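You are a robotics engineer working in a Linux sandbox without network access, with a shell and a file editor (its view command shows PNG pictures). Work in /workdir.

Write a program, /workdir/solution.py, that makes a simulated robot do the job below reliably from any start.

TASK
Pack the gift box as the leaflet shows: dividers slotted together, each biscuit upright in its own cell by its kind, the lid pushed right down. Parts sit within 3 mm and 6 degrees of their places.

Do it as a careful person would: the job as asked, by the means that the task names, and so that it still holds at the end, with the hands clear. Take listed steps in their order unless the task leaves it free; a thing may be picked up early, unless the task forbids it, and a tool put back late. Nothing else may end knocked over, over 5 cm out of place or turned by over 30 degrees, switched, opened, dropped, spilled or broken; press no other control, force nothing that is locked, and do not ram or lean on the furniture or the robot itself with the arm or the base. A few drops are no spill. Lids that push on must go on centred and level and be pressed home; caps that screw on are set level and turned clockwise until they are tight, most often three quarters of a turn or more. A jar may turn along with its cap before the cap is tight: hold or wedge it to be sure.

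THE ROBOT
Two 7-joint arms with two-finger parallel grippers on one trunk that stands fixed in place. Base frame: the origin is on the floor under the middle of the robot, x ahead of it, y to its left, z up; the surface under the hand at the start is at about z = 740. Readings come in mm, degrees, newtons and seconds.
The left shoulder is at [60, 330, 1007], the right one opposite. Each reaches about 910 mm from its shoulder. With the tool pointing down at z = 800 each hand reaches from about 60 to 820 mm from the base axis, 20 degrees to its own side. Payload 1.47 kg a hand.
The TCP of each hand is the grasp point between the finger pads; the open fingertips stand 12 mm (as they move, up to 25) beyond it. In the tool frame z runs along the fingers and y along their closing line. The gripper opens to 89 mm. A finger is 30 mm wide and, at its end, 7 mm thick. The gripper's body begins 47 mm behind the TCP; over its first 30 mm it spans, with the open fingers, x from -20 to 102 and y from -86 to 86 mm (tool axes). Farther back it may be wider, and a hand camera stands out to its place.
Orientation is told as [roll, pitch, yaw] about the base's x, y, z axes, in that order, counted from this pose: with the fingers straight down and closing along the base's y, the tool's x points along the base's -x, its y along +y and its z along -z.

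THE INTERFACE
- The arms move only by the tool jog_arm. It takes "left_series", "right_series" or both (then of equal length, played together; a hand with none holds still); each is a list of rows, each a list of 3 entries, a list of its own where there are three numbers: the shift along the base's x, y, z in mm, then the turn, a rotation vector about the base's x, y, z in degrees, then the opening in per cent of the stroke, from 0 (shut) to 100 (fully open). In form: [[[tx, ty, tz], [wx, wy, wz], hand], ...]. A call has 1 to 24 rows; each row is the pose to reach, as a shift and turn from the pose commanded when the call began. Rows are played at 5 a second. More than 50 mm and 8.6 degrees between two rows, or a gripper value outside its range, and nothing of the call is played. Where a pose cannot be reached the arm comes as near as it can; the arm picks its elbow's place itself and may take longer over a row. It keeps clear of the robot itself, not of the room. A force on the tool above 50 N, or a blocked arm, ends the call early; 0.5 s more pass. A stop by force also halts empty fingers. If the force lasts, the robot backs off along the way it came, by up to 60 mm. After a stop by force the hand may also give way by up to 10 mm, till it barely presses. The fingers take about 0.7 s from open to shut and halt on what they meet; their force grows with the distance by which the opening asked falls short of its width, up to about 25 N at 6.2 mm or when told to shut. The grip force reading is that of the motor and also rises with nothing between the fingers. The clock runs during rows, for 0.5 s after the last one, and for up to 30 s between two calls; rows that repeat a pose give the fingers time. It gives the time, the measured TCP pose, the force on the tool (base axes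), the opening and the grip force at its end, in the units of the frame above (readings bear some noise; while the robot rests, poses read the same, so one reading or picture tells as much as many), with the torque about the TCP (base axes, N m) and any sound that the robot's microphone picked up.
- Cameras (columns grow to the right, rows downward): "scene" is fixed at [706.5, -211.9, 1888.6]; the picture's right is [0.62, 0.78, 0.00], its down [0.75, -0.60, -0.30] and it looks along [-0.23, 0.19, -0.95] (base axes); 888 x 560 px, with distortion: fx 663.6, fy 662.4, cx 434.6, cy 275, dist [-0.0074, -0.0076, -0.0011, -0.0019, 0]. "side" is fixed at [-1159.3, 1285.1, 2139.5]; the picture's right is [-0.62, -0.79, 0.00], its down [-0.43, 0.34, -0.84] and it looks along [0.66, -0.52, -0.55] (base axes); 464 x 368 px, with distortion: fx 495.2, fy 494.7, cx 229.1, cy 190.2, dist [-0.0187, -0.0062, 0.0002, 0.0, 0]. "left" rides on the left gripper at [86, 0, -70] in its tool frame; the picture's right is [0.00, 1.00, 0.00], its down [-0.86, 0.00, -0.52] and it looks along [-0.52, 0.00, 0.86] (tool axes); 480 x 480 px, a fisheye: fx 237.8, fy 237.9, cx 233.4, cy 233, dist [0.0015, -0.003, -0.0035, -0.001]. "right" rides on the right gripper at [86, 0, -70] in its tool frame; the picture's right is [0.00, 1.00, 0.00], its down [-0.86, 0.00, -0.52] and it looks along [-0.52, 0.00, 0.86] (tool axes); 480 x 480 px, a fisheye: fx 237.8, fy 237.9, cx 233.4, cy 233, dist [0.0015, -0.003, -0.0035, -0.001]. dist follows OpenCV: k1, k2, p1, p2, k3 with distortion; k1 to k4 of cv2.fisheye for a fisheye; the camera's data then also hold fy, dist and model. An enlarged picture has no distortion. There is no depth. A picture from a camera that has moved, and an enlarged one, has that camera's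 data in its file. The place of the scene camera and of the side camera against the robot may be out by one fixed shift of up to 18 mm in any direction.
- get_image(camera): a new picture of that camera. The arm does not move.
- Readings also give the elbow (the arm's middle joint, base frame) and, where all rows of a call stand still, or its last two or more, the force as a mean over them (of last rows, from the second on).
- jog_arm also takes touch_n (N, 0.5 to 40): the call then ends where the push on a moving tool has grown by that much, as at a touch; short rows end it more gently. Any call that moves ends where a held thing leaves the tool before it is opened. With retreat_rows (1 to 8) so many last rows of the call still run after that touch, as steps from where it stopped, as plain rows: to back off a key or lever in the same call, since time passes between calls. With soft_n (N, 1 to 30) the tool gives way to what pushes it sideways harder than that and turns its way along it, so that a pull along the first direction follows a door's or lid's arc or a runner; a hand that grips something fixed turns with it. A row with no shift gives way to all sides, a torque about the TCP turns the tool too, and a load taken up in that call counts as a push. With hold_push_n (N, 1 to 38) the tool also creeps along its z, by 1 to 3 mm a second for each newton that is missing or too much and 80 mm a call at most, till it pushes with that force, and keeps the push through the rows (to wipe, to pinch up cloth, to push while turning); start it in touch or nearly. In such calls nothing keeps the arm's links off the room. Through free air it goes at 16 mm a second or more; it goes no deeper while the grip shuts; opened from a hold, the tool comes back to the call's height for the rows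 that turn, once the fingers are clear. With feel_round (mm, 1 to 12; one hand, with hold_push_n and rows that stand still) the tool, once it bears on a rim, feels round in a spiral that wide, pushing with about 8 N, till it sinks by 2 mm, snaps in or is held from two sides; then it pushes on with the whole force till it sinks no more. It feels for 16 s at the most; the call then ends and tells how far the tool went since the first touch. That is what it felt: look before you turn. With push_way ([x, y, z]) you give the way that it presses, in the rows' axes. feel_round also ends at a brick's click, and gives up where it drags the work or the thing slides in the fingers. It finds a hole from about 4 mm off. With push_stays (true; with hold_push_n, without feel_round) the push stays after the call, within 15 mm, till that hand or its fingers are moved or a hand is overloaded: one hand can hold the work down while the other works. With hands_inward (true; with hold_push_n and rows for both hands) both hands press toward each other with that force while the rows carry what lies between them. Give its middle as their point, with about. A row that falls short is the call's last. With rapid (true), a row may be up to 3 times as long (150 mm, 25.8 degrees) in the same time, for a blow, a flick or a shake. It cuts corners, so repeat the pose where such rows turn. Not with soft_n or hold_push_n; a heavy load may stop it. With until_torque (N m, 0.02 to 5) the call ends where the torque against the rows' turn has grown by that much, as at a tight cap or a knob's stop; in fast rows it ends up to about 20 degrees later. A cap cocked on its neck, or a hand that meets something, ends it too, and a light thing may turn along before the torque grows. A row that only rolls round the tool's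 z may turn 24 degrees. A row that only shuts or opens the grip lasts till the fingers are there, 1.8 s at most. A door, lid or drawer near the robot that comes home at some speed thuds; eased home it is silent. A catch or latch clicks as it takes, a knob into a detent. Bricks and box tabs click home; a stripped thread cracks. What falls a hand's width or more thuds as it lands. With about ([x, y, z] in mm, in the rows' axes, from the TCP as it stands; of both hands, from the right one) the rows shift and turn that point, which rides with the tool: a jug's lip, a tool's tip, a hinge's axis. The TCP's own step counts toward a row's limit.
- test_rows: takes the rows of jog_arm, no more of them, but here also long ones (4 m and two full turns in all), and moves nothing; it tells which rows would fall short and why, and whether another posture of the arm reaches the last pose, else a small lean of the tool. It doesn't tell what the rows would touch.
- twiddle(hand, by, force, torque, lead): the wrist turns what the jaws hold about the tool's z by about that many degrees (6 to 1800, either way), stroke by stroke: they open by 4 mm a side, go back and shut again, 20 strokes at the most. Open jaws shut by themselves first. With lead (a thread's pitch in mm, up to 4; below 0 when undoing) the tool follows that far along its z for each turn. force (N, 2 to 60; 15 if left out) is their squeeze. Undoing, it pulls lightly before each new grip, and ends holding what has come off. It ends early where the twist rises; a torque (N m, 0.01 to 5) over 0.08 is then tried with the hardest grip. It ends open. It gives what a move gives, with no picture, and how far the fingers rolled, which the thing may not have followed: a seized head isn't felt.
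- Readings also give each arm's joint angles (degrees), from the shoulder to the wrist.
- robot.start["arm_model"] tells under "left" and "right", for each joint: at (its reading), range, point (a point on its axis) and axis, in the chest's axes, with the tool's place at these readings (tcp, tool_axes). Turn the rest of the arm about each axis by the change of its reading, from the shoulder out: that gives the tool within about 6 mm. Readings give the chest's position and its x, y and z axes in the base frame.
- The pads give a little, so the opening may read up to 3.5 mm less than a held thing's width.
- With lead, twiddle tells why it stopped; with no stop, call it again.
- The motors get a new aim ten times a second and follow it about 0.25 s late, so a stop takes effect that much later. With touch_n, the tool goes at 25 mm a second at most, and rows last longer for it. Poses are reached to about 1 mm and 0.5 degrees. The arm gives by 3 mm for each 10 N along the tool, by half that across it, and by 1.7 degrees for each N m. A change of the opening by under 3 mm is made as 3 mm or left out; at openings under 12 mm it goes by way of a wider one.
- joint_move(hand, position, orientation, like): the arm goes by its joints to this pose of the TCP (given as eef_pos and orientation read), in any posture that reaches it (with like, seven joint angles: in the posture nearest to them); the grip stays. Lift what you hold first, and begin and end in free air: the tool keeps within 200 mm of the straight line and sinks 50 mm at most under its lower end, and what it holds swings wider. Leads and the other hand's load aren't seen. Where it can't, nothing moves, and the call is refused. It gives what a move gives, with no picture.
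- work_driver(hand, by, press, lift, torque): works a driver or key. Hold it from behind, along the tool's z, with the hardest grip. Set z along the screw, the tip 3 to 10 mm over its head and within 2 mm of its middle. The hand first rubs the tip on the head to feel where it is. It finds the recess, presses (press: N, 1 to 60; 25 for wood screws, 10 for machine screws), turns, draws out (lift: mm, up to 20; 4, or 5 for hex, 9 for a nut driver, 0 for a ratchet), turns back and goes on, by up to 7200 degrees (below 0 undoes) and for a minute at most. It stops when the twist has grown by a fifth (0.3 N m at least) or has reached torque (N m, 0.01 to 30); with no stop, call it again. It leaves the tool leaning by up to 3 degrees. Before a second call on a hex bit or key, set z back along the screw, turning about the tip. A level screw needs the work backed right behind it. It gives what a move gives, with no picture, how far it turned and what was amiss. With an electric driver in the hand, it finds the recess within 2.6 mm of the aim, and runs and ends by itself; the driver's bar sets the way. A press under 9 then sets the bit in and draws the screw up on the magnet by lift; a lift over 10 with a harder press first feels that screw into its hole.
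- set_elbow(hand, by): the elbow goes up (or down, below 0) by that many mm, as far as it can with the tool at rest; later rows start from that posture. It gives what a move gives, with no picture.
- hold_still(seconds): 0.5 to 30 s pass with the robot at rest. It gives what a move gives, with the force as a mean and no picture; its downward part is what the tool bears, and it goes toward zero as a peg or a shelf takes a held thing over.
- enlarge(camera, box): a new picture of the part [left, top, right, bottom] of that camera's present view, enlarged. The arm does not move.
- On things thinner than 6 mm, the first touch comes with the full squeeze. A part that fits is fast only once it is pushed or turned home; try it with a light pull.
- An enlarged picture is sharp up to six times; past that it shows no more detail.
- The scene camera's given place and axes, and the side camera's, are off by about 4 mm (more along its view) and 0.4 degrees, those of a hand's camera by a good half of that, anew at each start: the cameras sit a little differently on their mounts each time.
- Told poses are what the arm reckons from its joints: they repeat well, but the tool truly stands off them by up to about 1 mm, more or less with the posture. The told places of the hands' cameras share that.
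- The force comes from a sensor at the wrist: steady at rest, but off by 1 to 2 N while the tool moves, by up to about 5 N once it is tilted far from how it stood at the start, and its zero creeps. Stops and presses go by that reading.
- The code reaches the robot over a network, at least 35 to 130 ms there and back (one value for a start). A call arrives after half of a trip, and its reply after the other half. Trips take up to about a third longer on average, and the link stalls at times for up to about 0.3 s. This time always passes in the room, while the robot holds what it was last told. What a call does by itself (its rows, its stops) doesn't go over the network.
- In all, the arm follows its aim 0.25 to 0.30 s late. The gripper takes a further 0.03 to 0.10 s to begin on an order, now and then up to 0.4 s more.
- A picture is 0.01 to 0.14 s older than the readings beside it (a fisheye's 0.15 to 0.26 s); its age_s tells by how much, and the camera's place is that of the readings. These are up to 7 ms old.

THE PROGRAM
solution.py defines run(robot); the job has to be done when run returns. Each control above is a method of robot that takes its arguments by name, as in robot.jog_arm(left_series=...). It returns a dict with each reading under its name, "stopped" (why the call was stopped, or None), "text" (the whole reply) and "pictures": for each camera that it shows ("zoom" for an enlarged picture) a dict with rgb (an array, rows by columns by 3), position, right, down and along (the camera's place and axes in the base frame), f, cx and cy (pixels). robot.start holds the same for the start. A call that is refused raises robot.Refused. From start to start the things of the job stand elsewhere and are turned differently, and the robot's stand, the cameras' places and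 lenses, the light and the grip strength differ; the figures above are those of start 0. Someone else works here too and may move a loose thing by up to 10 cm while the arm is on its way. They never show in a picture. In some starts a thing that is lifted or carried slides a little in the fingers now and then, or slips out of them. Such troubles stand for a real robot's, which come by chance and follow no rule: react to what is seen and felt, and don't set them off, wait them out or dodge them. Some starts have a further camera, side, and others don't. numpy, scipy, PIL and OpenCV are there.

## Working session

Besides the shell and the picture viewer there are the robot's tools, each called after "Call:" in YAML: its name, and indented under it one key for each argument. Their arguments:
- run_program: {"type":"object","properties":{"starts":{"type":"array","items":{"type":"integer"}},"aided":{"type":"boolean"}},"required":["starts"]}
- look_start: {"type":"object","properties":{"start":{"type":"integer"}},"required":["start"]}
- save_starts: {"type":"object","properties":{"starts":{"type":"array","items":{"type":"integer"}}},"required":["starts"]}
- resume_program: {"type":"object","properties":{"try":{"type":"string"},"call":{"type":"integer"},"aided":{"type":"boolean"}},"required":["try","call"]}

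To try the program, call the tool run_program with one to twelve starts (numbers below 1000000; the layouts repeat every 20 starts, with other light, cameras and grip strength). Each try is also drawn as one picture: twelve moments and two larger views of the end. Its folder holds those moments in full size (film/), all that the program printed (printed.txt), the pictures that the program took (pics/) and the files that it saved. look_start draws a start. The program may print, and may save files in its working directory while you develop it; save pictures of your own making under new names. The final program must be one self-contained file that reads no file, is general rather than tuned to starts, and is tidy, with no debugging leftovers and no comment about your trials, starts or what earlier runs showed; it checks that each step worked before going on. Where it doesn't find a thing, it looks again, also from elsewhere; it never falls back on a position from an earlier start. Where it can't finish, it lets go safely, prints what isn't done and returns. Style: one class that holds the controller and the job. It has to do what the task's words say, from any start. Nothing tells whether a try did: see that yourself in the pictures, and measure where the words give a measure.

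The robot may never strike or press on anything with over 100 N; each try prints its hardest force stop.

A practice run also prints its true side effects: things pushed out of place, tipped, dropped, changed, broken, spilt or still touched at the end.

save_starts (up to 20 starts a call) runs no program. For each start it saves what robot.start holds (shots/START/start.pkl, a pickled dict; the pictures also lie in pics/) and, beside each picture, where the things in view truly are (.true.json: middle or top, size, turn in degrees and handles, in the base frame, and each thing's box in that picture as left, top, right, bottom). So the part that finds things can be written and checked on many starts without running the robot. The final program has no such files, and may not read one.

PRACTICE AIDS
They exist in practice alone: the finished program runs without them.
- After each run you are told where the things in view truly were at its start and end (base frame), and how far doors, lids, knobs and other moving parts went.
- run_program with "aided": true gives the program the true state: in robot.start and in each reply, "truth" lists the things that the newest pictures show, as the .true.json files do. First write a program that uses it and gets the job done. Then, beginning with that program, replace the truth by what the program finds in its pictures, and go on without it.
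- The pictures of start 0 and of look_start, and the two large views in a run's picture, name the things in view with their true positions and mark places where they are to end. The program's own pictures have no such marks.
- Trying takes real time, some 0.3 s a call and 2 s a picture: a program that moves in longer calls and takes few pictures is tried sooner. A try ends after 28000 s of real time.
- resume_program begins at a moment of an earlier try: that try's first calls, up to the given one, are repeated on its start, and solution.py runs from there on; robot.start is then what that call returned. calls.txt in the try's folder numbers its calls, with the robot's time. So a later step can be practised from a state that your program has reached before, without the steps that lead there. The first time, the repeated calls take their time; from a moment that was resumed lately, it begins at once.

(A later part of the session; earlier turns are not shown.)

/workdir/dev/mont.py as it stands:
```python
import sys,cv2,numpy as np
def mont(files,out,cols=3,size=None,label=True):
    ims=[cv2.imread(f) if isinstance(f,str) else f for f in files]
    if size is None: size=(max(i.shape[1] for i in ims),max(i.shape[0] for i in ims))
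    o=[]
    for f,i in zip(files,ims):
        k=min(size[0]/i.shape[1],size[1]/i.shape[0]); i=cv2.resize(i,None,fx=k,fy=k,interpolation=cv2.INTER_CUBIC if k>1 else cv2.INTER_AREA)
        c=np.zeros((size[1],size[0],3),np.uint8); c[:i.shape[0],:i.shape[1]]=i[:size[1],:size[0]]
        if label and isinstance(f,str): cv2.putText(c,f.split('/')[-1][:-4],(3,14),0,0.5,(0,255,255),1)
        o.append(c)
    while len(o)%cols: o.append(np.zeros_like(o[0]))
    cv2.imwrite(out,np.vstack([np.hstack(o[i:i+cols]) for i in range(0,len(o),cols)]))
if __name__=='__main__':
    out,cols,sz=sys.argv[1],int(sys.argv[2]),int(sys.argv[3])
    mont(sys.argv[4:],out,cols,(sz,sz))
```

Call:
run_program:
  starts: [345,401,402,403,404,405,406,407,408,409,410,411]

```text
start 345: the program ran to its end; ended at 734 s after 486 calls; force stops 0; side effects: none; picture: runs/043_start345/film.png
truly, at the start (base frame, mm): gift box middle [512.0, 45.0, 761.0], turned -81.0 degrees; long divider middle [290.0, -265.0, 762.0], turned -86.0 degrees; long divider middle [320.0, -263.0, 762.0], turned -86.0 degrees; short divider middle [351.0, -261.0, 762.0], turned -86.0 degrees; short divider middle [382.0, -259.0, 762.0], turned -86.0 degrees; short divider middle [413.0, -257.0, 762.0], turned -86.0 degrees; chocolate sandwich biscuit middle [356.0, 442.0, 766.0], turned -129.0 degrees; vanilla sandwich biscuit middle [332.0, 372.0, 766.0], turned -113.0 degrees; pistachio sandwich biscuit middle [338.0, 254.0, 766.0], turned -15.0 degrees; chocolate sandwich biscuit middle [427.0, 425.0, 766.0], turned 159.0 degrees; vanilla sandwich biscuit middle [427.0, 340.0, 766.0], turned -178.0 degrees; pistachio sandwich biscuit middle [427.0, 255.0, 766.0], turned -155.0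 degrees; pistachio sandwich biscuit middle [503.0, 255.0, 766.0], turned -132.0 degrees; vanilla sandwich biscuit middle [503.0, 340.0, 766.0], turned -109.0 degrees; chocolate sandwich biscuit middle [535.0, 455.0, 766.0], turned 13.0 degrees; pistachio sandwich biscuit middle [570.0, 204.0, 766.0], turned 1.0 degrees
truly, at the end (base frame, mm): gift box middle [514.0, 45.0, 761.0], turned -81.0 degrees; long divider middle [540.0, 50.0, 756.0], turned -80.0 degrees; long divider middle [489.0, 41.0, 756.0], turned -81.0 degrees; short divider middle [506.0, 97.0, 756.0], turned 9.0 degrees; short divider middle [515.0, 45.0, 756.0], turned 9.0 degrees; short divider middle [523.0, -5.0, 756.0], turned 10.0 degrees; chocolate sandwich biscuit middle [476.0, -41.0, 760.0], turned -139.0 degrees; vanilla sandwich biscuit middle [570.0, 28.0, 760.0], turned 153.0 degrees; pistachio sandwich biscuit middle [519.0, 19.0, 760.0], turned -65.0 degrees; chocolate sandwich biscuit middle [449.0, 113.0, 760.0], turned 127.0 degrees; vanilla sandwich biscuit middle [527.0, -32.0, 760.0], turned 177.0 degrees; pistachio sandwich biscuit middle [561.0, 79.0, 760.0], turned 136.0 degrees; pistachio sandwich biscuit middle [467.0, 11.0, 760.0], turned 156.0 degrees; vanilla sandwich biscuit middle [500.0, 122.0, 760.0], turned -109.0 degrees; chocolate sandwich biscuit middle [552.0, 131.0, 760.0], turned -4.0 degrees; pistachio sandwich biscuit middle [510.0, 71.0, 760.0], turned -50.0 degrees

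start 401: the program ran to its end; ended at 856 s after 555 calls; force stops 0; side effects: none; picture: runs/043_start401/film.png
truly, at the start (base frame, mm): gift box middle [475.0, 105.0, 761.0], turned -92.0 degrees; long divider middle [237.0, -217.0, 762.0], turned -88.0 degrees; long divider middle [268.0, -216.0, 762.0], turned -88.0 degrees; short divider middle [299.0, -215.0, 762.0], turned -88.0 degrees; short divider middle [330.0, -214.0, 762.0], turned -88.0 degrees; short divider middle [361.0, -213.0, 762.0], turned -88.0 degrees; chocolate sandwich biscuit middle [254.0, 506.0, 766.0], turned -38.0 degrees; vanilla sandwich biscuit middle [255.0, 404.0, 766.0], turned 59.0 degrees; pistachio sandwich biscuit middle [288.0, 300.0, 766.0], turned 138.0 degrees; chocolate sandwich biscuit middle [354.0, 508.0, 766.0], turned 61.0 degrees; vanilla sandwich biscuit middle [327.0, 377.0, 766.0], turned 125.0 degrees; pistachio sandwich biscuit middle [364.0, 302.0, 766.0], turned -153.0 degrees; pistachio sandwich biscuit middle [440.0, 305.0, 766.0], turned -130.0 degrees; vanilla sandwich biscuit middle [437.0, 390.0, 766.0], turned -107.0 degrees; chocolate sandwich biscuit middle [457.0, 496.0, 766.0], turned -67.0 degrees; pistachio sandwich biscuit middle [537.0, 283.0, 766.0], turned 117.0 degrees
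truly, at the end (base frame, mm): gift box middle [476.0, 104.0, 761.0], turned -92.0 degrees; long divider middle [502.0, 104.0, 756.0], turned -92.0 degrees; long divider middle [450.0, 106.0, 756.0], turned -92.0 degrees; short divider middle [474.0, 53.0, 756.0], turned -2.0 degrees; short divider middle [478.0, 157.0, 756.0], turned -2.0 degrees; short divider middle [476.0, 105.0, 756.0], turned -2.0 degrees; chocolate sandwich biscuit middle [421.0, 29.0, 760.0], turned -110.0 degrees; vanilla sandwich biscuit middle [425.0, 132.0, 760.0], turned 115.0 degrees; pistachio sandwich biscuit middle [475.0, 78.0, 760.0], turned 144.0 degrees; chocolate sandwich biscuit middle [524.0, 25.0, 760.0], turned -32.0 degrees; vanilla sandwich biscuit middle [472.0, 26.0, 760.0], turned 132.0 degrees; pistachio sandwich biscuit middle [477.0, 130.0, 760.0], turned -157.0 degrees; pistachio sandwich biscuit middle [422.0, 81.0, 760.0], turned 133.0 degrees; vanilla sandwich biscuit middle [478.0, 182.0, 760.0], turned -119.0 degrees; chocolate sandwich biscuit middle [530.0, 180.0, 760.0], turned -89.0 degrees; pistachio sandwich biscuit middle [528.0, 128.0, 760.0], turned -156.0 degrees

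start 402: the program ran to its end; ended at 796 s after 525 calls; force stops 0; side effects: none; picture: runs/043_start402/film.png
truly, at the start (base frame, mm): gift box middle [475.0, 91.0, 761.0], turned 177.0 degrees; long divider middle [299.0, -234.0, 762.0], turned -86.0 degrees; long divider middle [330.0, -232.0, 762.0], turned -86.0 degrees; short divider middle [361.0, -230.0, 762.0], turned -86.0 degrees; short divider middle [392.0, -228.0, 762.0], turned -86.0 degrees; short divider middle [423.0, -226.0, 762.0], turned -86.0 degrees; chocolate sandwich biscuit middle [285.0, 474.0, 762.0], turned -82.0 degrees; vanilla sandwich biscuit middle [350.0, 385.0, 766.0], turned 112.0 degrees; pistachio sandwich biscuit middle [323.0, 249.0, 766.0], turned -153.0 degrees; chocolate sandwich biscuit middle [408.0, 477.0, 766.0], turned -62.0 degrees; vanilla sandwich biscuit middle [426.0, 384.0, 766.0], turned -179.0 degrees; pistachio sandwich biscuit middle [427.0, 256.0, 766.0], turned 151.0 degrees; pistachio sandwich biscuit middle [501.0, 298.0, 766.0], turned -133.0 degrees; vanilla sandwich biscuit middle [502.0, 383.0, 766.0], turned -110.0 degrees; chocolate sandwich biscuit middle [503.0, 468.0, 766.0], turned -87.0 degrees; pistachio sandwich biscuit middle [609.0, 328.0, 766.0], turned -90.0 degrees
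truly, at the end (base frame, mm): gift box middle [476.0, 91.0, 761.0], turned 177.0 degrees; long divider middle [478.0, 117.0, 756.0], turned -3.0 degrees; long divider middle [476.0, 65.0, 756.0], turned -3.0 degrees; short divider middle [425.0, 94.0, 756.0], turned -93.0 degrees; short divider middle [476.0, 91.0, 756.0], turned -93.0 degrees; short divider middle [528.0, 89.0, 756.0], turned -92.0 degrees; chocolate sandwich biscuit middle [556.0, 139.0, 760.0], turned -98.0 degrees; vanilla sandwich biscuit middle [447.0, 41.0, 760.0], turned 90.0 degrees; pistachio sandwich biscuit middle [450.0, 92.0, 760.0], turned -140.0 degrees; chocolate sandwich biscuit middle [401.0, 147.0, 760.0], turned -80.0 degrees; vanilla sandwich biscuit middle [554.0, 87.0, 760.0], turned -108.0 degrees; pistachio sandwich biscuit middle [500.0, 38.0, 760.0], turned 163.0 degrees; pistachio sandwich biscuit middle [452.0, 145.0, 760.0], turned -140.0 degrees; vanilla sandwich biscuit middle [397.0, 95.0, 760.0], turned 148.0 degrees; chocolate sandwich biscuit middle [395.0, 43.0, 760.0], turned -134.0 degrees; pistachio sandwich biscuit middle [503.0, 90.0, 760.0], turned -122.0 degrees

start 403: the program ran to its end; ended at 815 s after 535 calls; force stops 0; side effects: none; picture: runs/043_start403/film.png
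truly, at the start (base frame, mm): gift box middle [484.0, -52.0, 761.0], turned -3.0 degrees; long divider middle [252.0, -340.0, 762.0], turned -91.0 degrees; long divider middle [283.0, -341.0, 762.0], turned -91.0 degrees; short divider middle [314.0, -341.0, 762.0], turned -91.0 degrees; short divider middle [345.0, -342.0, 762.0], turned -91.0 degrees; short divider middle [376.0, -342.0, 762.0], turned -91.0 degrees; chocolate sandwich biscuit middle [286.0, 309.0, 766.0], turned 88.0 degrees; vanilla sandwich biscuit middle [261.0, 248.0, 766.0], turned -81.0 degrees; pistachio sandwich biscuit middle [256.0, 94.0, 766.0], turned -38.0 degrees; chocolate sandwich biscuit middle [381.0, 307.0, 766.0], turned 149.0 degrees; vanilla sandwich biscuit middle [361.0, 237.0, 766.0], turned 177.0 degrees; pistachio sandwich biscuit middle [356.0, 136.0, 766.0], turned -157.0 degrees; pistachio sandwich biscuit middle [432.0, 133.0, 766.0], turned -134.0 degrees; vanilla sandwich biscuit middle [435.0, 218.0, 766.0], turned -111.0 degrees; chocolate sandwich biscuit middle [486.0, 350.0, 766.0], turned 73.0 degrees; pistachio sandwich biscuit middle [525.0, 121.0, 766.0], turned -132.0 degrees
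truly, at the end (base frame, mm): gift box middle [483.0, -53.0, 761.0], turned -3.0 degrees; long divider middle [485.0, -27.0, 756.0], turned -3.0 degrees; long divider middle [482.0, -79.0, 756.0], turned -3.0 degrees; short divider middle [536.0, -56.0, 756.0], turned -93.0 degrees; short divider middle [432.0, -50.0, 756.0], turned -94.0 degrees; short divider middle [484.0, -53.0, 756.0], turned -93.0 degrees; chocolate sandwich biscuit middle [403.0, -102.0, 760.0], turned 82.0 degrees; vanilla sandwich biscuit middle [512.0, -2.0, 760.0], turned -65.0 degrees; pistachio sandwich biscuit middle [509.0, -55.0, 760.0], turned 13.0 degrees; chocolate sandwich biscuit middle [559.0, -110.0, 760.0], turned 139.0 degrees; vanilla sandwich biscuit middle [455.0, -103.0, 760.0], turned -170.0 degrees; pistachio sandwich biscuit middle [458.0, -52.0, 760.0], turned -134.0 degrees; pistachio sandwich biscuit middle [506.0, -107.0, 760.0], turned -100.0 degrees; vanilla sandwich biscuit middle [405.0, -49.0, 760.0], turned 160.0 degrees; chocolate sandwich biscuit middle [563.0, -6.0, 760.0], turned 76.0 degrees; pistachio sandwich biscuit middle [460.0, 0.0, 760.0], turned -113.0 degrees

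start 404: the program ran to its end; ended at 1108 s after 661 calls; force stops 0; side effects: none; picture: runs/043_start404/film.png
truly, at the start (base frame, mm): gift box middle [452.0, 55.0, 761.0], turned -101.0 degrees; long divider middle [305.0, -240.0, 762.0], turned -90.0 degrees; long divider middle [336.0, -240.0, 762.0], turned -90.0 degrees; short divider middle [367.0, -240.0, 762.0], turned -90.0 degrees; short divider middle [398.0, -240.0, 762.0], turned -90.0 degrees; short divider middle [429.0, -240.0, 762.0], turned -90.0 degrees; chocolate sandwich biscuit middle [296.0, 421.0, 766.0], turned 87.0 degrees; vanilla sandwich biscuit middle [346.0, 333.0, 766.0], turned 74.0 degrees; pistachio sandwich biscuit middle [304.0, 207.0, 766.0], turned 28.0 degrees; chocolate sandwich biscuit middle [406.0, 443.0, 766.0], turned -36.0 degrees; vanilla sandwich biscuit middle [413.0, 340.0, 766.0], turned -179.0 degrees; pistachio sandwich biscuit middle [421.0, 274.0, 766.0], turned -12.0 degrees; pistachio sandwich biscuit middle [487.0, 253.0, 766.0], turned -133.0 degrees; vanilla sandwich biscuit middle [489.0, 338.0, 766.0], turned -110.0 degrees; chocolate sandwich biscuit middle [488.0, 466.0, 766.0], turned 34.0 degrees; pistachio sandwich biscuit middle [589.0, 264.0, 766.0], turned 101.0 degrees
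truly, at the end (base frame, mm): gift box middle [453.0, 54.0, 761.0], turned -101.0 degrees; long divider middle [478.0, 49.0, 756.0], turned -101.0 degrees; long divider middle [427.0, 59.0, 756.0], turned -101.0 degrees; short divider middle [462.0, 106.0, 756.0], turned -11.0 degrees; short divider middle [442.0, 3.0, 756.0], turned -11.0 degrees; short divider middle [453.0, 54.0, 756.0], turned -10.0 degrees; chocolate sandwich biscuit middle [487.0, -31.0, 760.0], turned 44.0 degrees; vanilla sandwich biscuit middle [406.0, 89.0, 760.0], turned 155.0 degrees; pistachio sandwich biscuit middle [447.0, 29.0, 760.0], turned 46.0 degrees; chocolate sandwich biscuit middle [517.0, 121.0, 760.0], turned -66.0 degrees; vanilla sandwich biscuit middle [438.0, -22.0, 760.0], turned 126.0 degrees; pistachio sandwich biscuit middle [396.0, 38.0, 760.0], turned 32.0 degrees; pistachio sandwich biscuit middle [508.0, 70.0, 760.0], turned -48.0 degrees; vanilla sandwich biscuit middle [467.0, 132.0, 760.0], turned -118.0 degrees; chocolate sandwich biscuit middle [386.0, -12.0, 760.0], turned 6.0 degrees; pistachio sandwich biscuit middle [457.0, 80.0, 760.0], turned 95.0 degrees

start 405: the program ran to its end; ended at 781 s after 508 calls; force stops 0; side effects: none; picture: runs/043_start405/film.png
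truly, at the start (base frame, mm): gift box middle [512.0, 45.0, 761.0], turned -81.0 degrees; long divider middle [289.0, -265.0, 762.0], turned -86.0 degrees; long divider middle [320.0, -263.0, 762.0], turned -86.0 degrees; short divider middle [351.0, -261.0, 762.0], turned -86.0 degrees; short divider middle [382.0, -259.0, 762.0], turned -86.0 degrees; short divider middle [413.0, -257.0, 762.0], turned -86.0 degrees; chocolate sandwich biscuit middle [356.0, 442.0, 766.0], turned -129.0 degrees; vanilla sandwich biscuit middle [332.0, 372.0, 766.0], turned -113.0 degrees; pistachio sandwich biscuit middle [338.0, 254.0, 766.0], turned -15.0 degrees; chocolate sandwich biscuit middle [427.0, 425.0, 766.0], turned 159.0 degrees; vanilla sandwich biscuit middle [427.0, 340.0, 766.0], turned -178.0 degrees; pistachio sandwich biscuit middle [427.0, 255.0, 766.0], turned -155.0 degrees; pistachio sandwich biscuit middle [503.0, 255.0, 766.0], turned -132.0 degrees; vanilla sandwich biscuit middle [503.0, 340.0, 766.0], turned -109.0 degrees; chocolate sandwich biscuit middle [535.0, 455.0, 766.0], turned 13.0 degrees; pistachio sandwich biscuit middle [570.0, 204.0, 766.0], turned 1.0 degrees
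truly, at the end (base frame, mm): gift box middle [515.0, 45.0, 761.0], turned -81.0 degrees; long divider middle [540.0, 50.0, 756.0], turned -81.0 degrees; long divider middle [489.0, 42.0, 756.0], turned -81.0 degrees; short divider middle [524.0, -5.0, 756.0], turned 9.0 degrees; short divider middle [506.0, 97.0, 756.0], turned 9.0 degrees; short divider middle [514.0, 46.0, 756.0], turned 9.0 degrees; chocolate sandwich biscuit middle [579.0, -23.0, 760.0], turned -140.0 degrees; vanilla sandwich biscuit middle [571.0, 28.0, 760.0], turned 144.0 degrees; pistachio sandwich biscuit middle [518.0, 20.0, 760.0], turned 2.0 degrees; chocolate sandwich biscuit middle [450.0, 114.0, 760.0], turned 142.0 degrees; vanilla sandwich biscuit middle [527.0, -31.0, 760.0], turned -168.0 degrees; pistachio sandwich biscuit middle [562.0, 79.0, 760.0], turned 136.0 degrees; pistachio sandwich biscuit middle [469.0, 11.0, 760.0], turned 156.0 degrees; vanilla sandwich biscuit middle [502.0, 122.0, 760.0], turned -95.0 degrees; chocolate sandwich biscuit middle [553.0, 131.0, 760.0], turned -2.0 degrees; pistachio sandwich biscuit middle [511.0, 71.0, 760.0], turned 25.0 degrees

start 406: the program ran to its end; ended at 1031 s after 663 calls; force stops 0; side effects: none; picture: runs/043_start406/film.png
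truly, at the start (base frame, mm): gift box middle [503.0, 29.0, 761.0], turned -178.0 degrees; long divider middle [353.0, -212.0, 762.0], turned -92.0 degrees; long divider middle [384.0, -213.0, 762.0], turned -92.0 degrees; short divider middle [415.0, -214.0, 762.0], turned -92.0 degrees; short divider middle [446.0, -215.0, 762.0], turned -92.0 degrees; short divider middle [477.0, -216.0, 762.0], turned -92.0 degrees; chocolate sandwich biscuit middle [349.0, 418.0, 766.0], turned -82.0 degrees; vanilla sandwich biscuit middle [417.0, 322.0, 766.0], turned 85.0 degrees; pistachio sandwich biscuit middle [392.0, 140.0, 756.0], turned -139.0 degrees; chocolate sandwich biscuit middle [474.0, 406.0, 766.0], turned -76.0 degrees; vanilla sandwich biscuit middle [477.0, 340.0, 766.0], turned -178.0 degrees; pistachio sandwich biscuit middle [476.0, 239.0, 766.0], turned -117.0 degrees; pistachio sandwich biscuit middle [543.0, 232.0, 766.0], turned -99.0 degrees; vanilla sandwich biscuit middle [556.0, 314.0, 766.0], turned 48.0 degrees; chocolate sandwich biscuit middle [547.0, 451.0, 766.0], turned -173.0 degrees; pistachio sandwich biscuit middle [647.0, 138.0, 756.0], turned 68.0 degrees
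truly, at the end (base frame, mm): gift box middle [505.0, 25.0, 761.0], turned -178.0 degrees; long divider middle [506.0, -1.0, 756.0], turned 2.0 degrees; long divider middle [504.0, 51.0, 756.0], turned 2.0 degrees; short divider middle [504.0, 25.0, 756.0], turned -88.0 degrees; short divider middle [556.0, 27.0, 756.0], turned -88.0 degrees; short divider middle [453.0, 23.0, 756.0], turned -89.0 degrees; chocolate sandwich biscuit middle [583.0, -24.0, 760.0], turned -98.0 degrees; vanilla sandwich biscuit middle [584.0, 27.0, 760.0], turned 39.0 degrees; pistachio sandwich biscuit middle [529.0, 25.0, 760.0], turned 45.0 degrees; chocolate sandwich biscuit middle [580.0, 81.0, 760.0], turned -81.0 degrees; vanilla sandwich biscuit middle [426.0, 21.0, 760.0], turned 100.0 degrees; pistachio sandwich biscuit middle [477.0, 76.0, 760.0], turned -54.0 degrees; pistachio sandwich biscuit middle [532.0, -26.0, 760.0], turned -88.0 degrees; vanilla sandwich biscuit middle [528.0, 79.0, 760.0], turned 45.0 degrees; chocolate sandwich biscuit middle [425.0, 74.0, 760.0], turned 165.0 degrees; pistachio sandwich biscuit middle [478.0, 24.0, 760.0], turned -16.0 degrees

start 407: the program ran to its end; ended at 807 s after 528 calls; force stops 0; side effects: none; picture: runs/043_start407/film.png
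truly, at the start (base frame, mm): gift box middle [506.0, 16.0, 761.0], turned -157.0 degrees; long divider middle [307.0, -261.0, 762.0], turned -91.0 degrees; long divider middle [338.0, -261.0, 762.0], turned -91.0 degrees; short divider middle [369.0, -261.0, 762.0], turned -91.0 degrees; short divider middle [400.0, -262.0, 762.0], turned -91.0 degrees; short divider middle [431.0, -262.0, 762.0], turned -91.0 degrees; chocolate sandwich biscuit middle [303.0, 386.0, 766.0], turned -114.0 degrees; vanilla sandwich biscuit middle [347.0, 301.0, 766.0], turned 32.0 degrees; pistachio sandwich biscuit middle [351.0, 205.0, 766.0], turned 136.0 degrees; chocolate sandwich biscuit middle [437.0, 406.0, 766.0], turned -126.0 degrees; vanilla sandwich biscuit middle [427.0, 290.0, 766.0], turned -178.0 degrees; pistachio sandwich biscuit middle [427.0, 205.0, 766.0], turned -155.0 degrees; pistachio sandwich biscuit middle [503.0, 205.0, 766.0], turned -132.0 degrees; vanilla sandwich biscuit middle [503.0, 290.0, 766.0], turned -109.0 degrees; chocolate sandwich biscuit middle [503.0, 375.0, 766.0], turned -86.0 degrees; pistachio sandwich biscuit middle [609.0, 191.0, 766.0], turned -56.0 degrees
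truly, at the end (base frame, mm): gift box middle [506.0, 17.0, 761.0], turned -157.0 degrees; long divider middle [517.0, -7.0, 756.0], turned -157.0 degrees; long divider middle [496.0, 41.0, 756.0], turned -157.0 degrees; short divider middle [459.0, -3.0, 756.0], turned -67.0 degrees; short divider middle [554.0, 38.0, 756.0], turned -66.0 degrees; short divider middle [507.0, 18.0, 756.0], turned -67.0 degrees; chocolate sandwich biscuit middle [455.0, -62.0, 760.0], turned 159.0 degrees; vanilla sandwich biscuit middle [508.0, 75.0, 760.0], turned 70.0 degrees; pistachio sandwich biscuit middle [530.0, 27.0, 760.0], turned 92.0 degrees; chocolate sandwich biscuit middle [599.0, 0.0, 760.0], turned 159.0 degrees; vanilla sandwich biscuit middle [433.0, -14.0, 760.0], turned 131.0 degrees; pistachio sandwich biscuit middle [550.0, -20.0, 760.0], turned -120.0 degrees; pistachio sandwich biscuit middle [461.0, 55.0, 760.0], turned -99.0 degrees; vanilla sandwich biscuit middle [577.0, 48.0, 760.0], turned -171.0 degrees; chocolate sandwich biscuit middle [559.0, 96.0, 760.0], turned -90.0 degrees; pistachio sandwich biscuit middle [482.0, 7.0, 760.0], turned -30.0 degrees

start 408: the program ran to its end; ended at 926 s after 592 calls; force stops 0; side effects: none; picture: runs/043_start408/film.png
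truly, at the start (base frame, mm): gift box middle [430.0, 90.0, 761.0], turned -91.0 degrees; long divider middle [245.0, -223.0, 762.0], turned -92.0 degrees; long divider middle [276.0, -224.0, 762.0], turned -92.0 degrees; short divider middle [307.0, -226.0, 762.0], turned -92.0 degrees; short divider middle [338.0, -227.0, 762.0], turned -92.0 degrees; short divider middle [369.0, -228.0, 762.0], turned -92.0 degrees; chocolate sandwich biscuit middle [291.0, 512.0, 766.0], turned 67.0 degrees; vanilla sandwich biscuit middle [300.0, 404.0, 766.0], turned -25.0 degrees; pistachio sandwich biscuit middle [279.0, 272.0, 766.0], turned 162.0 degrees; chocolate sandwich biscuit middle [373.0, 507.0, 766.0], turned 82.0 degrees; vanilla sandwich biscuit middle [377.0, 390.0, 766.0], turned -178.0 degrees; pistachio sandwich biscuit middle [378.0, 254.0, 766.0], turned 64.0 degrees; pistachio sandwich biscuit middle [446.0, 289.0, 766.0], turned 1.0 degrees; vanilla sandwich biscuit middle [453.0, 390.0, 766.0], turned -109.0 degrees; chocolate sandwich biscuit middle [467.0, 508.0, 766.0], turned -149.0 degrees; pistachio sandwich biscuit middle [529.0, 305.0, 766.0], turned -63.0 degrees
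truly, at the end (base frame, mm): gift box middle [430.0, 90.0, 761.0], turned -91.0 degrees; long divider middle [456.0, 90.0, 756.0], turned -91.0 degrees; long divider middle [404.0, 91.0, 756.0], turned -91.0 degrees; short divider middle [429.0, 38.0, 756.0], turned -1.0 degrees; short divider middle [431.0, 143.0, 756.0], turned -1.0 degrees; short divider middle [429.0, 91.0, 756.0], turned -1.0 degrees; chocolate sandwich biscuit middle [483.0, 167.0, 760.0], turned 10.0 degrees; vanilla sandwich biscuit middle [379.0, 117.0, 760.0], turned -136.0 degrees; pistachio sandwich biscuit middle [429.0, 64.0, 760.0], turned 106.0 degrees; chocolate sandwich biscuit middle [481.0, 11.0, 760.0], turned 16.0 degrees; vanilla sandwich biscuit middle [428.0, 11.0, 760.0], turned 166.0 degrees; pistachio sandwich biscuit middle [429.0, 115.0, 760.0], turned 77.0 degrees; pistachio sandwich biscuit middle [377.0, 65.0, 760.0], turned -75.0 degrees; vanilla sandwich biscuit middle [430.0, 168.0, 760.0], turned -120.0 degrees; chocolate sandwich biscuit middle [379.0, 169.0, 760.0], turned -162.0 degrees; pistachio sandwich biscuit middle [483.0, 115.0, 760.0], turned -156.0 degrees

start 409: the program ran to its end; ended at 849 s after 567 calls; force stops 0; side effects: none; picture: runs/043_start409/film.png
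truly, at the start (base frame, mm): gift box middle [572.0, 84.0, 761.0], turned -92.0 degrees; long divider middle [405.0, -190.0, 762.0], turned -90.0 degrees; long divider middle [436.0, -190.0, 762.0], turned -90.0 degrees; short divider middle [467.0, -190.0, 762.0], turned -90.0 degrees; short divider middle [498.0, -190.0, 762.0], turned -90.0 degrees; short divider middle [529.0, -190.0, 762.0], turned -90.0 degrees; chocolate sandwich biscuit middle [431.0, 482.0, 766.0], turned 100.0 degrees; vanilla sandwich biscuit middle [444.0, 395.0, 766.0], turned 111.0 degrees; pistachio sandwich biscuit middle [442.0, 243.0, 762.0], turned 8.0 degrees; chocolate sandwich biscuit middle [524.0, 477.0, 766.0], turned 157.0 degrees; vanilla sandwich biscuit middle [520.0, 392.0, 766.0], turned 180.0 degrees; pistachio sandwich biscuit middle [517.0, 307.0, 766.0], turned -157.0 degrees; pistachio sandwich biscuit middle [592.0, 277.0, 766.0], turned -73.0 degrees; vanilla sandwich biscuit middle [596.0, 389.0, 766.0], turned -111.0 degrees; chocolate sandwich biscuit middle [594.0, 515.0, 766.0], turned 158.0 degrees; pistachio sandwich biscuit middle [671.0, 253.0, 766.0], turned 70.0 degrees
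truly, at the end (base frame, mm): gift box middle [572.0, 84.0, 761.0], turned -92.0 degrees; long divider middle [598.0, 84.0, 756.0], turned -92.0 degrees; long divider middle [546.0, 86.0, 756.0], turned -92.0 degrees; short divider middle [571.0, 85.0, 756.0], turned -2.0 degrees; short divider middle [573.0, 137.0, 756.0], turned -2.0 degrees; short divider middle [570.0, 32.0, 756.0], turned -2.0 degrees; chocolate sandwich biscuit middle [626.0, 160.0, 760.0], turned 69.0 degrees; vanilla sandwich biscuit middle [574.0, 163.0, 760.0], turned 74.0 degrees; pistachio sandwich biscuit middle [519.0, 61.0, 760.0], turned -75.0 degrees; chocolate sandwich biscuit middle [522.0, 165.0, 760.0], turned 173.0 degrees; vanilla sandwich biscuit middle [568.0, 8.0, 760.0], turned 132.0 degrees; pistachio sandwich biscuit middle [626.0, 109.0, 760.0], turned -73.0 degrees; pistachio sandwich biscuit middle [572.0, 110.0, 760.0], turned -79.0 degrees; vanilla sandwich biscuit middle [522.0, 112.0, 760.0], turned -34.0 degrees; chocolate sandwich biscuit middle [620.0, 5.0, 760.0], turned 101.0 degrees; pistachio sandwich biscuit middle [571.0, 59.0, 760.0], turned 74.0 degrees

start 410: the program ran to its end; ended at 790 s after 518 calls; force stops 0; side effects: none; picture: runs/043_start410/film.png
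truly, at the start (base frame, mm): gift box middle [581.0, -1.0, 761.0], turned -91.0 degrees; long divider middle [400.0, -296.0, 762.0], turned -90.0 degrees; long divider middle [431.0, -296.0, 762.0], turned -90.0 degrees; short divider middle [462.0, -296.0, 762.0], turned -90.0 degrees; short divider middle [493.0, -296.0, 762.0], turned -90.0 degrees; short divider middle [524.0, -297.0, 762.0], turned -90.0 degrees; chocolate sandwich biscuit middle [451.0, 375.0, 766.0], turned 90.0 degrees; vanilla sandwich biscuit middle [451.0, 290.0, 766.0], turned 113.0 degrees; pistachio sandwich biscuit middle [429.0, 169.0, 766.0], turned -143.0 degrees; chocolate sandwich biscuit middle [537.0, 365.0, 766.0], turned 177.0 degrees; vanilla sandwich biscuit middle [530.0, 270.0, 766.0], turned -110.0 degrees; pistachio sandwich biscuit middle [525.0, 160.0, 766.0], turned 137.0 degrees; pistachio sandwich biscuit middle [597.0, 159.0, 766.0], turned 8.0 degrees; vanilla sandwich biscuit middle [603.0, 290.0, 766.0], turned -109.0 degrees; chocolate sandwich biscuit middle [597.0, 422.0, 766.0], turned 2.0 degrees; pistachio sandwich biscuit middle [705.0, 136.0, 761.0], turned 101.0 degrees
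truly, at the end (base frame, mm): gift box middle [584.0, -2.0, 761.0], turned -91.0 degrees; long divider middle [559.0, -1.0, 756.0], turned -91.0 degrees; long divider middle [611.0, -1.0, 756.0], turned -91.0 degrees; short divider middle [585.0, -1.0, 756.0], turned 0.0 degrees; short divider middle [585.0, 50.0, 756.0], turned -1.0 degrees; short divider middle [584.0, -52.0, 756.0], turned -1.0 degrees; chocolate sandwich biscuit middle [533.0, 77.0, 760.0], turned 70.0 degrees; vanilla sandwich biscuit middle [585.0, 77.0, 760.0], turned 108.0 degrees; pistachio sandwich biscuit middle [532.0, -27.0, 760.0], turned 145.0 degrees; chocolate sandwich biscuit middle [638.0, 75.0, 760.0], turned 172.0 degrees; vanilla sandwich biscuit middle [582.0, -79.0, 760.0], turned -93.0 degrees; pistachio sandwich biscuit middle [637.0, 24.0, 760.0], turned 84.0 degrees; pistachio sandwich biscuit middle [585.0, 24.0, 760.0], turned 25.0 degrees; vanilla sandwich biscuit middle [533.0, 25.0, 760.0], turned 165.0 degrees; chocolate sandwich biscuit middle [530.0, -79.0, 760.0], turned -89.0 degrees; pistachio sandwich biscuit middle [584.0, -27.0, 760.0], turned 44.0 degrees

start 411: the program ran to its end; ended at 814 s after 544 calls; force stops 0; side effects: none; picture: runs/043_start411/film.png
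truly, at the start (base frame, mm): gift box middle [535.0, 14.0, 761.0], turned -95.0 degrees; long divider middle [286.0, -272.0, 762.0], turned -93.0 degrees; long divider middle [317.0, -273.0, 762.0], turned -93.0 degrees; short divider middle [348.0, -275.0, 762.0], turned -93.0 degrees; short divider middle [379.0, -277.0, 762.0], turned -93.0 degrees; short divider middle [410.0, -278.0, 762.0], turned -93.0 degrees; chocolate sandwich biscuit middle [310.0, 393.0, 766.0], turned -76.0 degrees; vanilla sandwich biscuit middle [351.0, 290.0, 766.0], turned 113.0 degrees; pistachio sandwich biscuit middle [326.0, 192.0, 766.0], turned 134.0 degrees; chocolate sandwich biscuit middle [437.0, 369.0, 766.0], turned -83.0 degrees; vanilla sandwich biscuit middle [427.0, 290.0, 766.0], turned -178.0 degrees; pistachio sandwich biscuit middle [427.0, 205.0, 766.0], turned -155.0 degrees; pistachio sandwich biscuit middle [503.0, 205.0, 766.0], turned -132.0 degrees; vanilla sandwich biscuit middle [503.0, 290.0, 766.0], turned -109.0 degrees; chocolate sandwich biscuit middle [503.0, 375.0, 766.0], turned -86.0 degrees; pistachio sandwich biscuit middle [596.0, 169.0, 766.0], turned 3.0 degrees
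truly, at the end (base frame, mm): gift box middle [534.0, 13.0, 761.0], turned -95.0 degrees; long divider middle [560.0, 12.0, 756.0], turned -95.0 degrees; long divider middle [509.0, 16.0, 756.0], turned -95.0 degrees; short divider middle [530.0, -38.0, 756.0], turned -4.0 degrees; short divider middle [539.0, 66.0, 756.0], turned -5.0 degrees; short divider middle [534.0, 14.0, 756.0], turned -4.0 degrees; chocolate sandwich biscuit middle [582.0, -69.0, 760.0], turned -107.0 degrees; vanilla sandwich biscuit middle [584.0, -16.0, 760.0], turned 29.0 degrees; pistachio sandwich biscuit middle [532.0, -12.0, 760.0], turned 75.0 degrees; chocolate sandwich biscuit middle [489.0, 95.0, 760.0], turned -42.0 degrees; vanilla sandwich biscuit middle [528.0, -65.0, 760.0], turned -167.0 degrees; pistachio sandwich biscuit middle [588.0, 35.0, 760.0], turned 131.0 degrees; pistachio sandwich biscuit middle [481.0, -8.0, 760.0], turned 141.0 degrees; vanilla sandwich biscuit middle [541.0, 92.0, 760.0], turned -111.0 degrees; chocolate sandwich biscuit middle [592.0, 87.0, 760.0], turned -97.0 degrees; pistachio sandwich biscuit middle [536.0, 40.0, 760.0], turned 14.0 degrees
```

```bash
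cd /workdir && cmp solution.py /tmp/solution_v12.py && echo same && python3 dev/judge.py <<'E'
345 514 45 -81 540 50 489 41 506 97 515 45 523 -5 476 -41 570 28 519 19 449 113 527 -32 561 79 467 11 500 122 552 131 510 71
401 476 104 -92 502 104 450 106 474 53 478 157 476 105 421 29 425 132 475 78 524 25 472 26 477 130 422 81 478 182 530 180 528 128
402 476 91 177 478 117 476 65 425 94 476 91 528 89 556 139 447 41 450 92 401 147 554 87 500 38 452 145 397 95 395 43 503 90
403 483 -53 -3 485 -27 482 -79 536 -56 432 -50 484 -53 403 -102 512 -2 509 -55 559 -110 455 -103 458 -52 506 -107 405 -49 563 -6 460 0
404 453 54 -101 478 49 427 59 462 106 442 3 453 54 487 -31 406 89 447 29 517 121 438 -22 396 38 508 70 467 132 386 -12 457 80
405 515 45 -81 540 50 489 42 524 -5 506 97 514 46 579 -23 571 28 518 20 450 114 527 -31 562 79 469 11 502 122 553 131 511 71
406 505 25 -178 506 -1 504 51 504 25 556 27 453 23 583 -24 584 27 529 25 580 81 426 21 477 76 532 -26 528 79 425 74 478 24
407 506 17 -157 517 -7 496 41 459 -3 554 38 507 18 455 -62 508 75 530 27 599 0 433 -14 550 -20 461 55 577 48 559 96 482 7
408 430 90 -91 456 90 404 91 429 38 431 143 429 91 483 167 379 117 429 64 481 11 428 11 429 115 377 65 430 168 379 169 483 115
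409 572 84 -92 598 84 546 86 571 85 573 137 570 32 626 160 574 163 519 61 522 165 568 8 626 109 572 110 522 112 620 5 571 59
410 584 -2 -91 559 -1 611 -1 585 -1 585 50 584 -52 533 77 585 77 532 -27 638 75 582 -79 637 24 585 24 533 25 530 -79 584 -27
411 534 13 -95 560 12 509 16 530 -38 539 66 534 14 582 -69 584 -16 532 -12 489 95 528 -65 588 35 481 -8 541 92 592 87 536 40
E
python3 dev/last.py 043; cp v/m.png v/m043_last.png; python3 dev/fd.py 043; cp v/m.png v/m043_fd.png; cat dev/judge.py; cat dev/last.py; cat dev/fd.py
```

```text
same
345 dividers max 1.4 biscuits 1.1 0.9 0.8 n 15
401 dividers max 1.0 biscuits 1.3 1.3 1.1 n 15
402 dividers max 1.3 biscuits 1.1 1.1 1.0 n 15
403 dividers max 1.1 biscuits 1.3 1.3 1.0 n 15
404 dividers max 1.3 biscuits 2.7 1.8 1.6 n 15
405 dividers max 1.4 biscuits 1.4 1.3 1.1 n 15
406 dividers max 1.0 biscuits 2.2 1.9 1.5 n 15
407 dividers max 1.4 biscuits 2.0 1.4 1.3 n 15
408 dividers max 1.4 biscuits 1.7 1.3 1.2 n 15
409 dividers max 1.4 biscuits 2.3 1.5 1.4 n 15
410 dividers max 2.2 biscuits 1.2 1.1 1.1 n 15
411 dividers max 1.5 biscuits 2.3 1.5 1.2 n 15
# offsets of the true end places from the leaflet's places, in the true box's frame
import sys, numpy as np
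C={'c':[(78,52),(78,-52),(-78,52),(-78,-52)],'v':[(78,0),(-78,0),(26,52),(-26,-52)],'p':[(-26,52),(26,-52),(26,0),(-26,0)],'L':[(0,26),(0,-26)],'S':[(0,0),(52,0),(-52,0)]}
K='LLSSScvpcvppvcp'
for line in sys.stdin:
    w=line.split()
    if not w: continue
    n=np.array(w[1:],float); b,yaw,P=n[:2],n[2],n[3:].reshape(-1,2); out=[]
    for y in yaw+np.linspace(-.5,.5,11):
        a=np.radians(y); Q=(P-b)@np.array([[np.cos(a),-np.sin(a)],[np.sin(a),np.cos(a)]])
        out.append(np.array([min(np.hypot(*(q-c)) for c in C[k]) for q,k in zip(Q,K)]))
    e=min(out,key=lambda e:(e**2).sum())
    print(w[0],'dividers max %.1f'%e[:5].max(),'biscuits',' '.join('%.1f'%x for x in sorted(e[5:])[::-1][:3]),'n',len(e))
# montage of the last hand pictures of a run: last.py RUN_start count | last.py RUN (the last one of each)
import sys,glob,cv2,numpy as np
sys.path.insert(0,'/workdir/dev')
from mont import mont
def lab(im,t): cv2.putText(im,t,(3,15),0,0.55,(0,255,255),2); return im
if '_' in sys.argv[1]:
    fs=sorted(glob.glob(f'/workdir/runs/{sys.argv[1]}/pics/*.png'),key=lambda f:int(f.split('/')[-1].split('_')[0]))
    a=int(sys.argv[2]); b=int(sys.argv[3]) if len(sys.argv)>3 else 0
    fs=fs[len(fs)-a:len(fs)-b]
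else:
    k=int(sys.argv[2]) if len(sys.argv)>2 else 2
    fs=[sorted(glob.glob(r+'/pics/*.png'),key=lambda f:int(f.split('/')[-1].split('_')[0]))[-k] for r in sorted(glob.glob(f'/workdir/runs/{sys.argv[1]}_*'))]
mont([lab(cv2.imread(f)[:380],f.split('start')[1].replace('/pics/',' ')[:-4]) for f in fs],'/workdir/v/m.png',4,None)
# first and last film frame of each try, laid over each other: what moved shows red and cyan
import sys,glob,cv2,numpy as np
sys.path.insert(0,'/workdir/dev')
from mont import mont
ims=[]
for r in sorted(sum([glob.glob('/workdir/runs/%s_*'%a) for a in sys.argv[1:]],[])):
    fs=sorted(glob.glob(r+'/film/*.png')); a,b=(cv2.imread(f,0) for f in (fs[0],fs[-1]))
    im=cv2.resize(np.dstack([b,b,a]),(480,300),interpolation=cv2.INTER_AREA); cv2.putText(im,r.split('start')[1],(3,15),0,0.55,(0,255,255),2); ims.append(im)
mont(ims,'/workdir/v/m.png',4,None)
```

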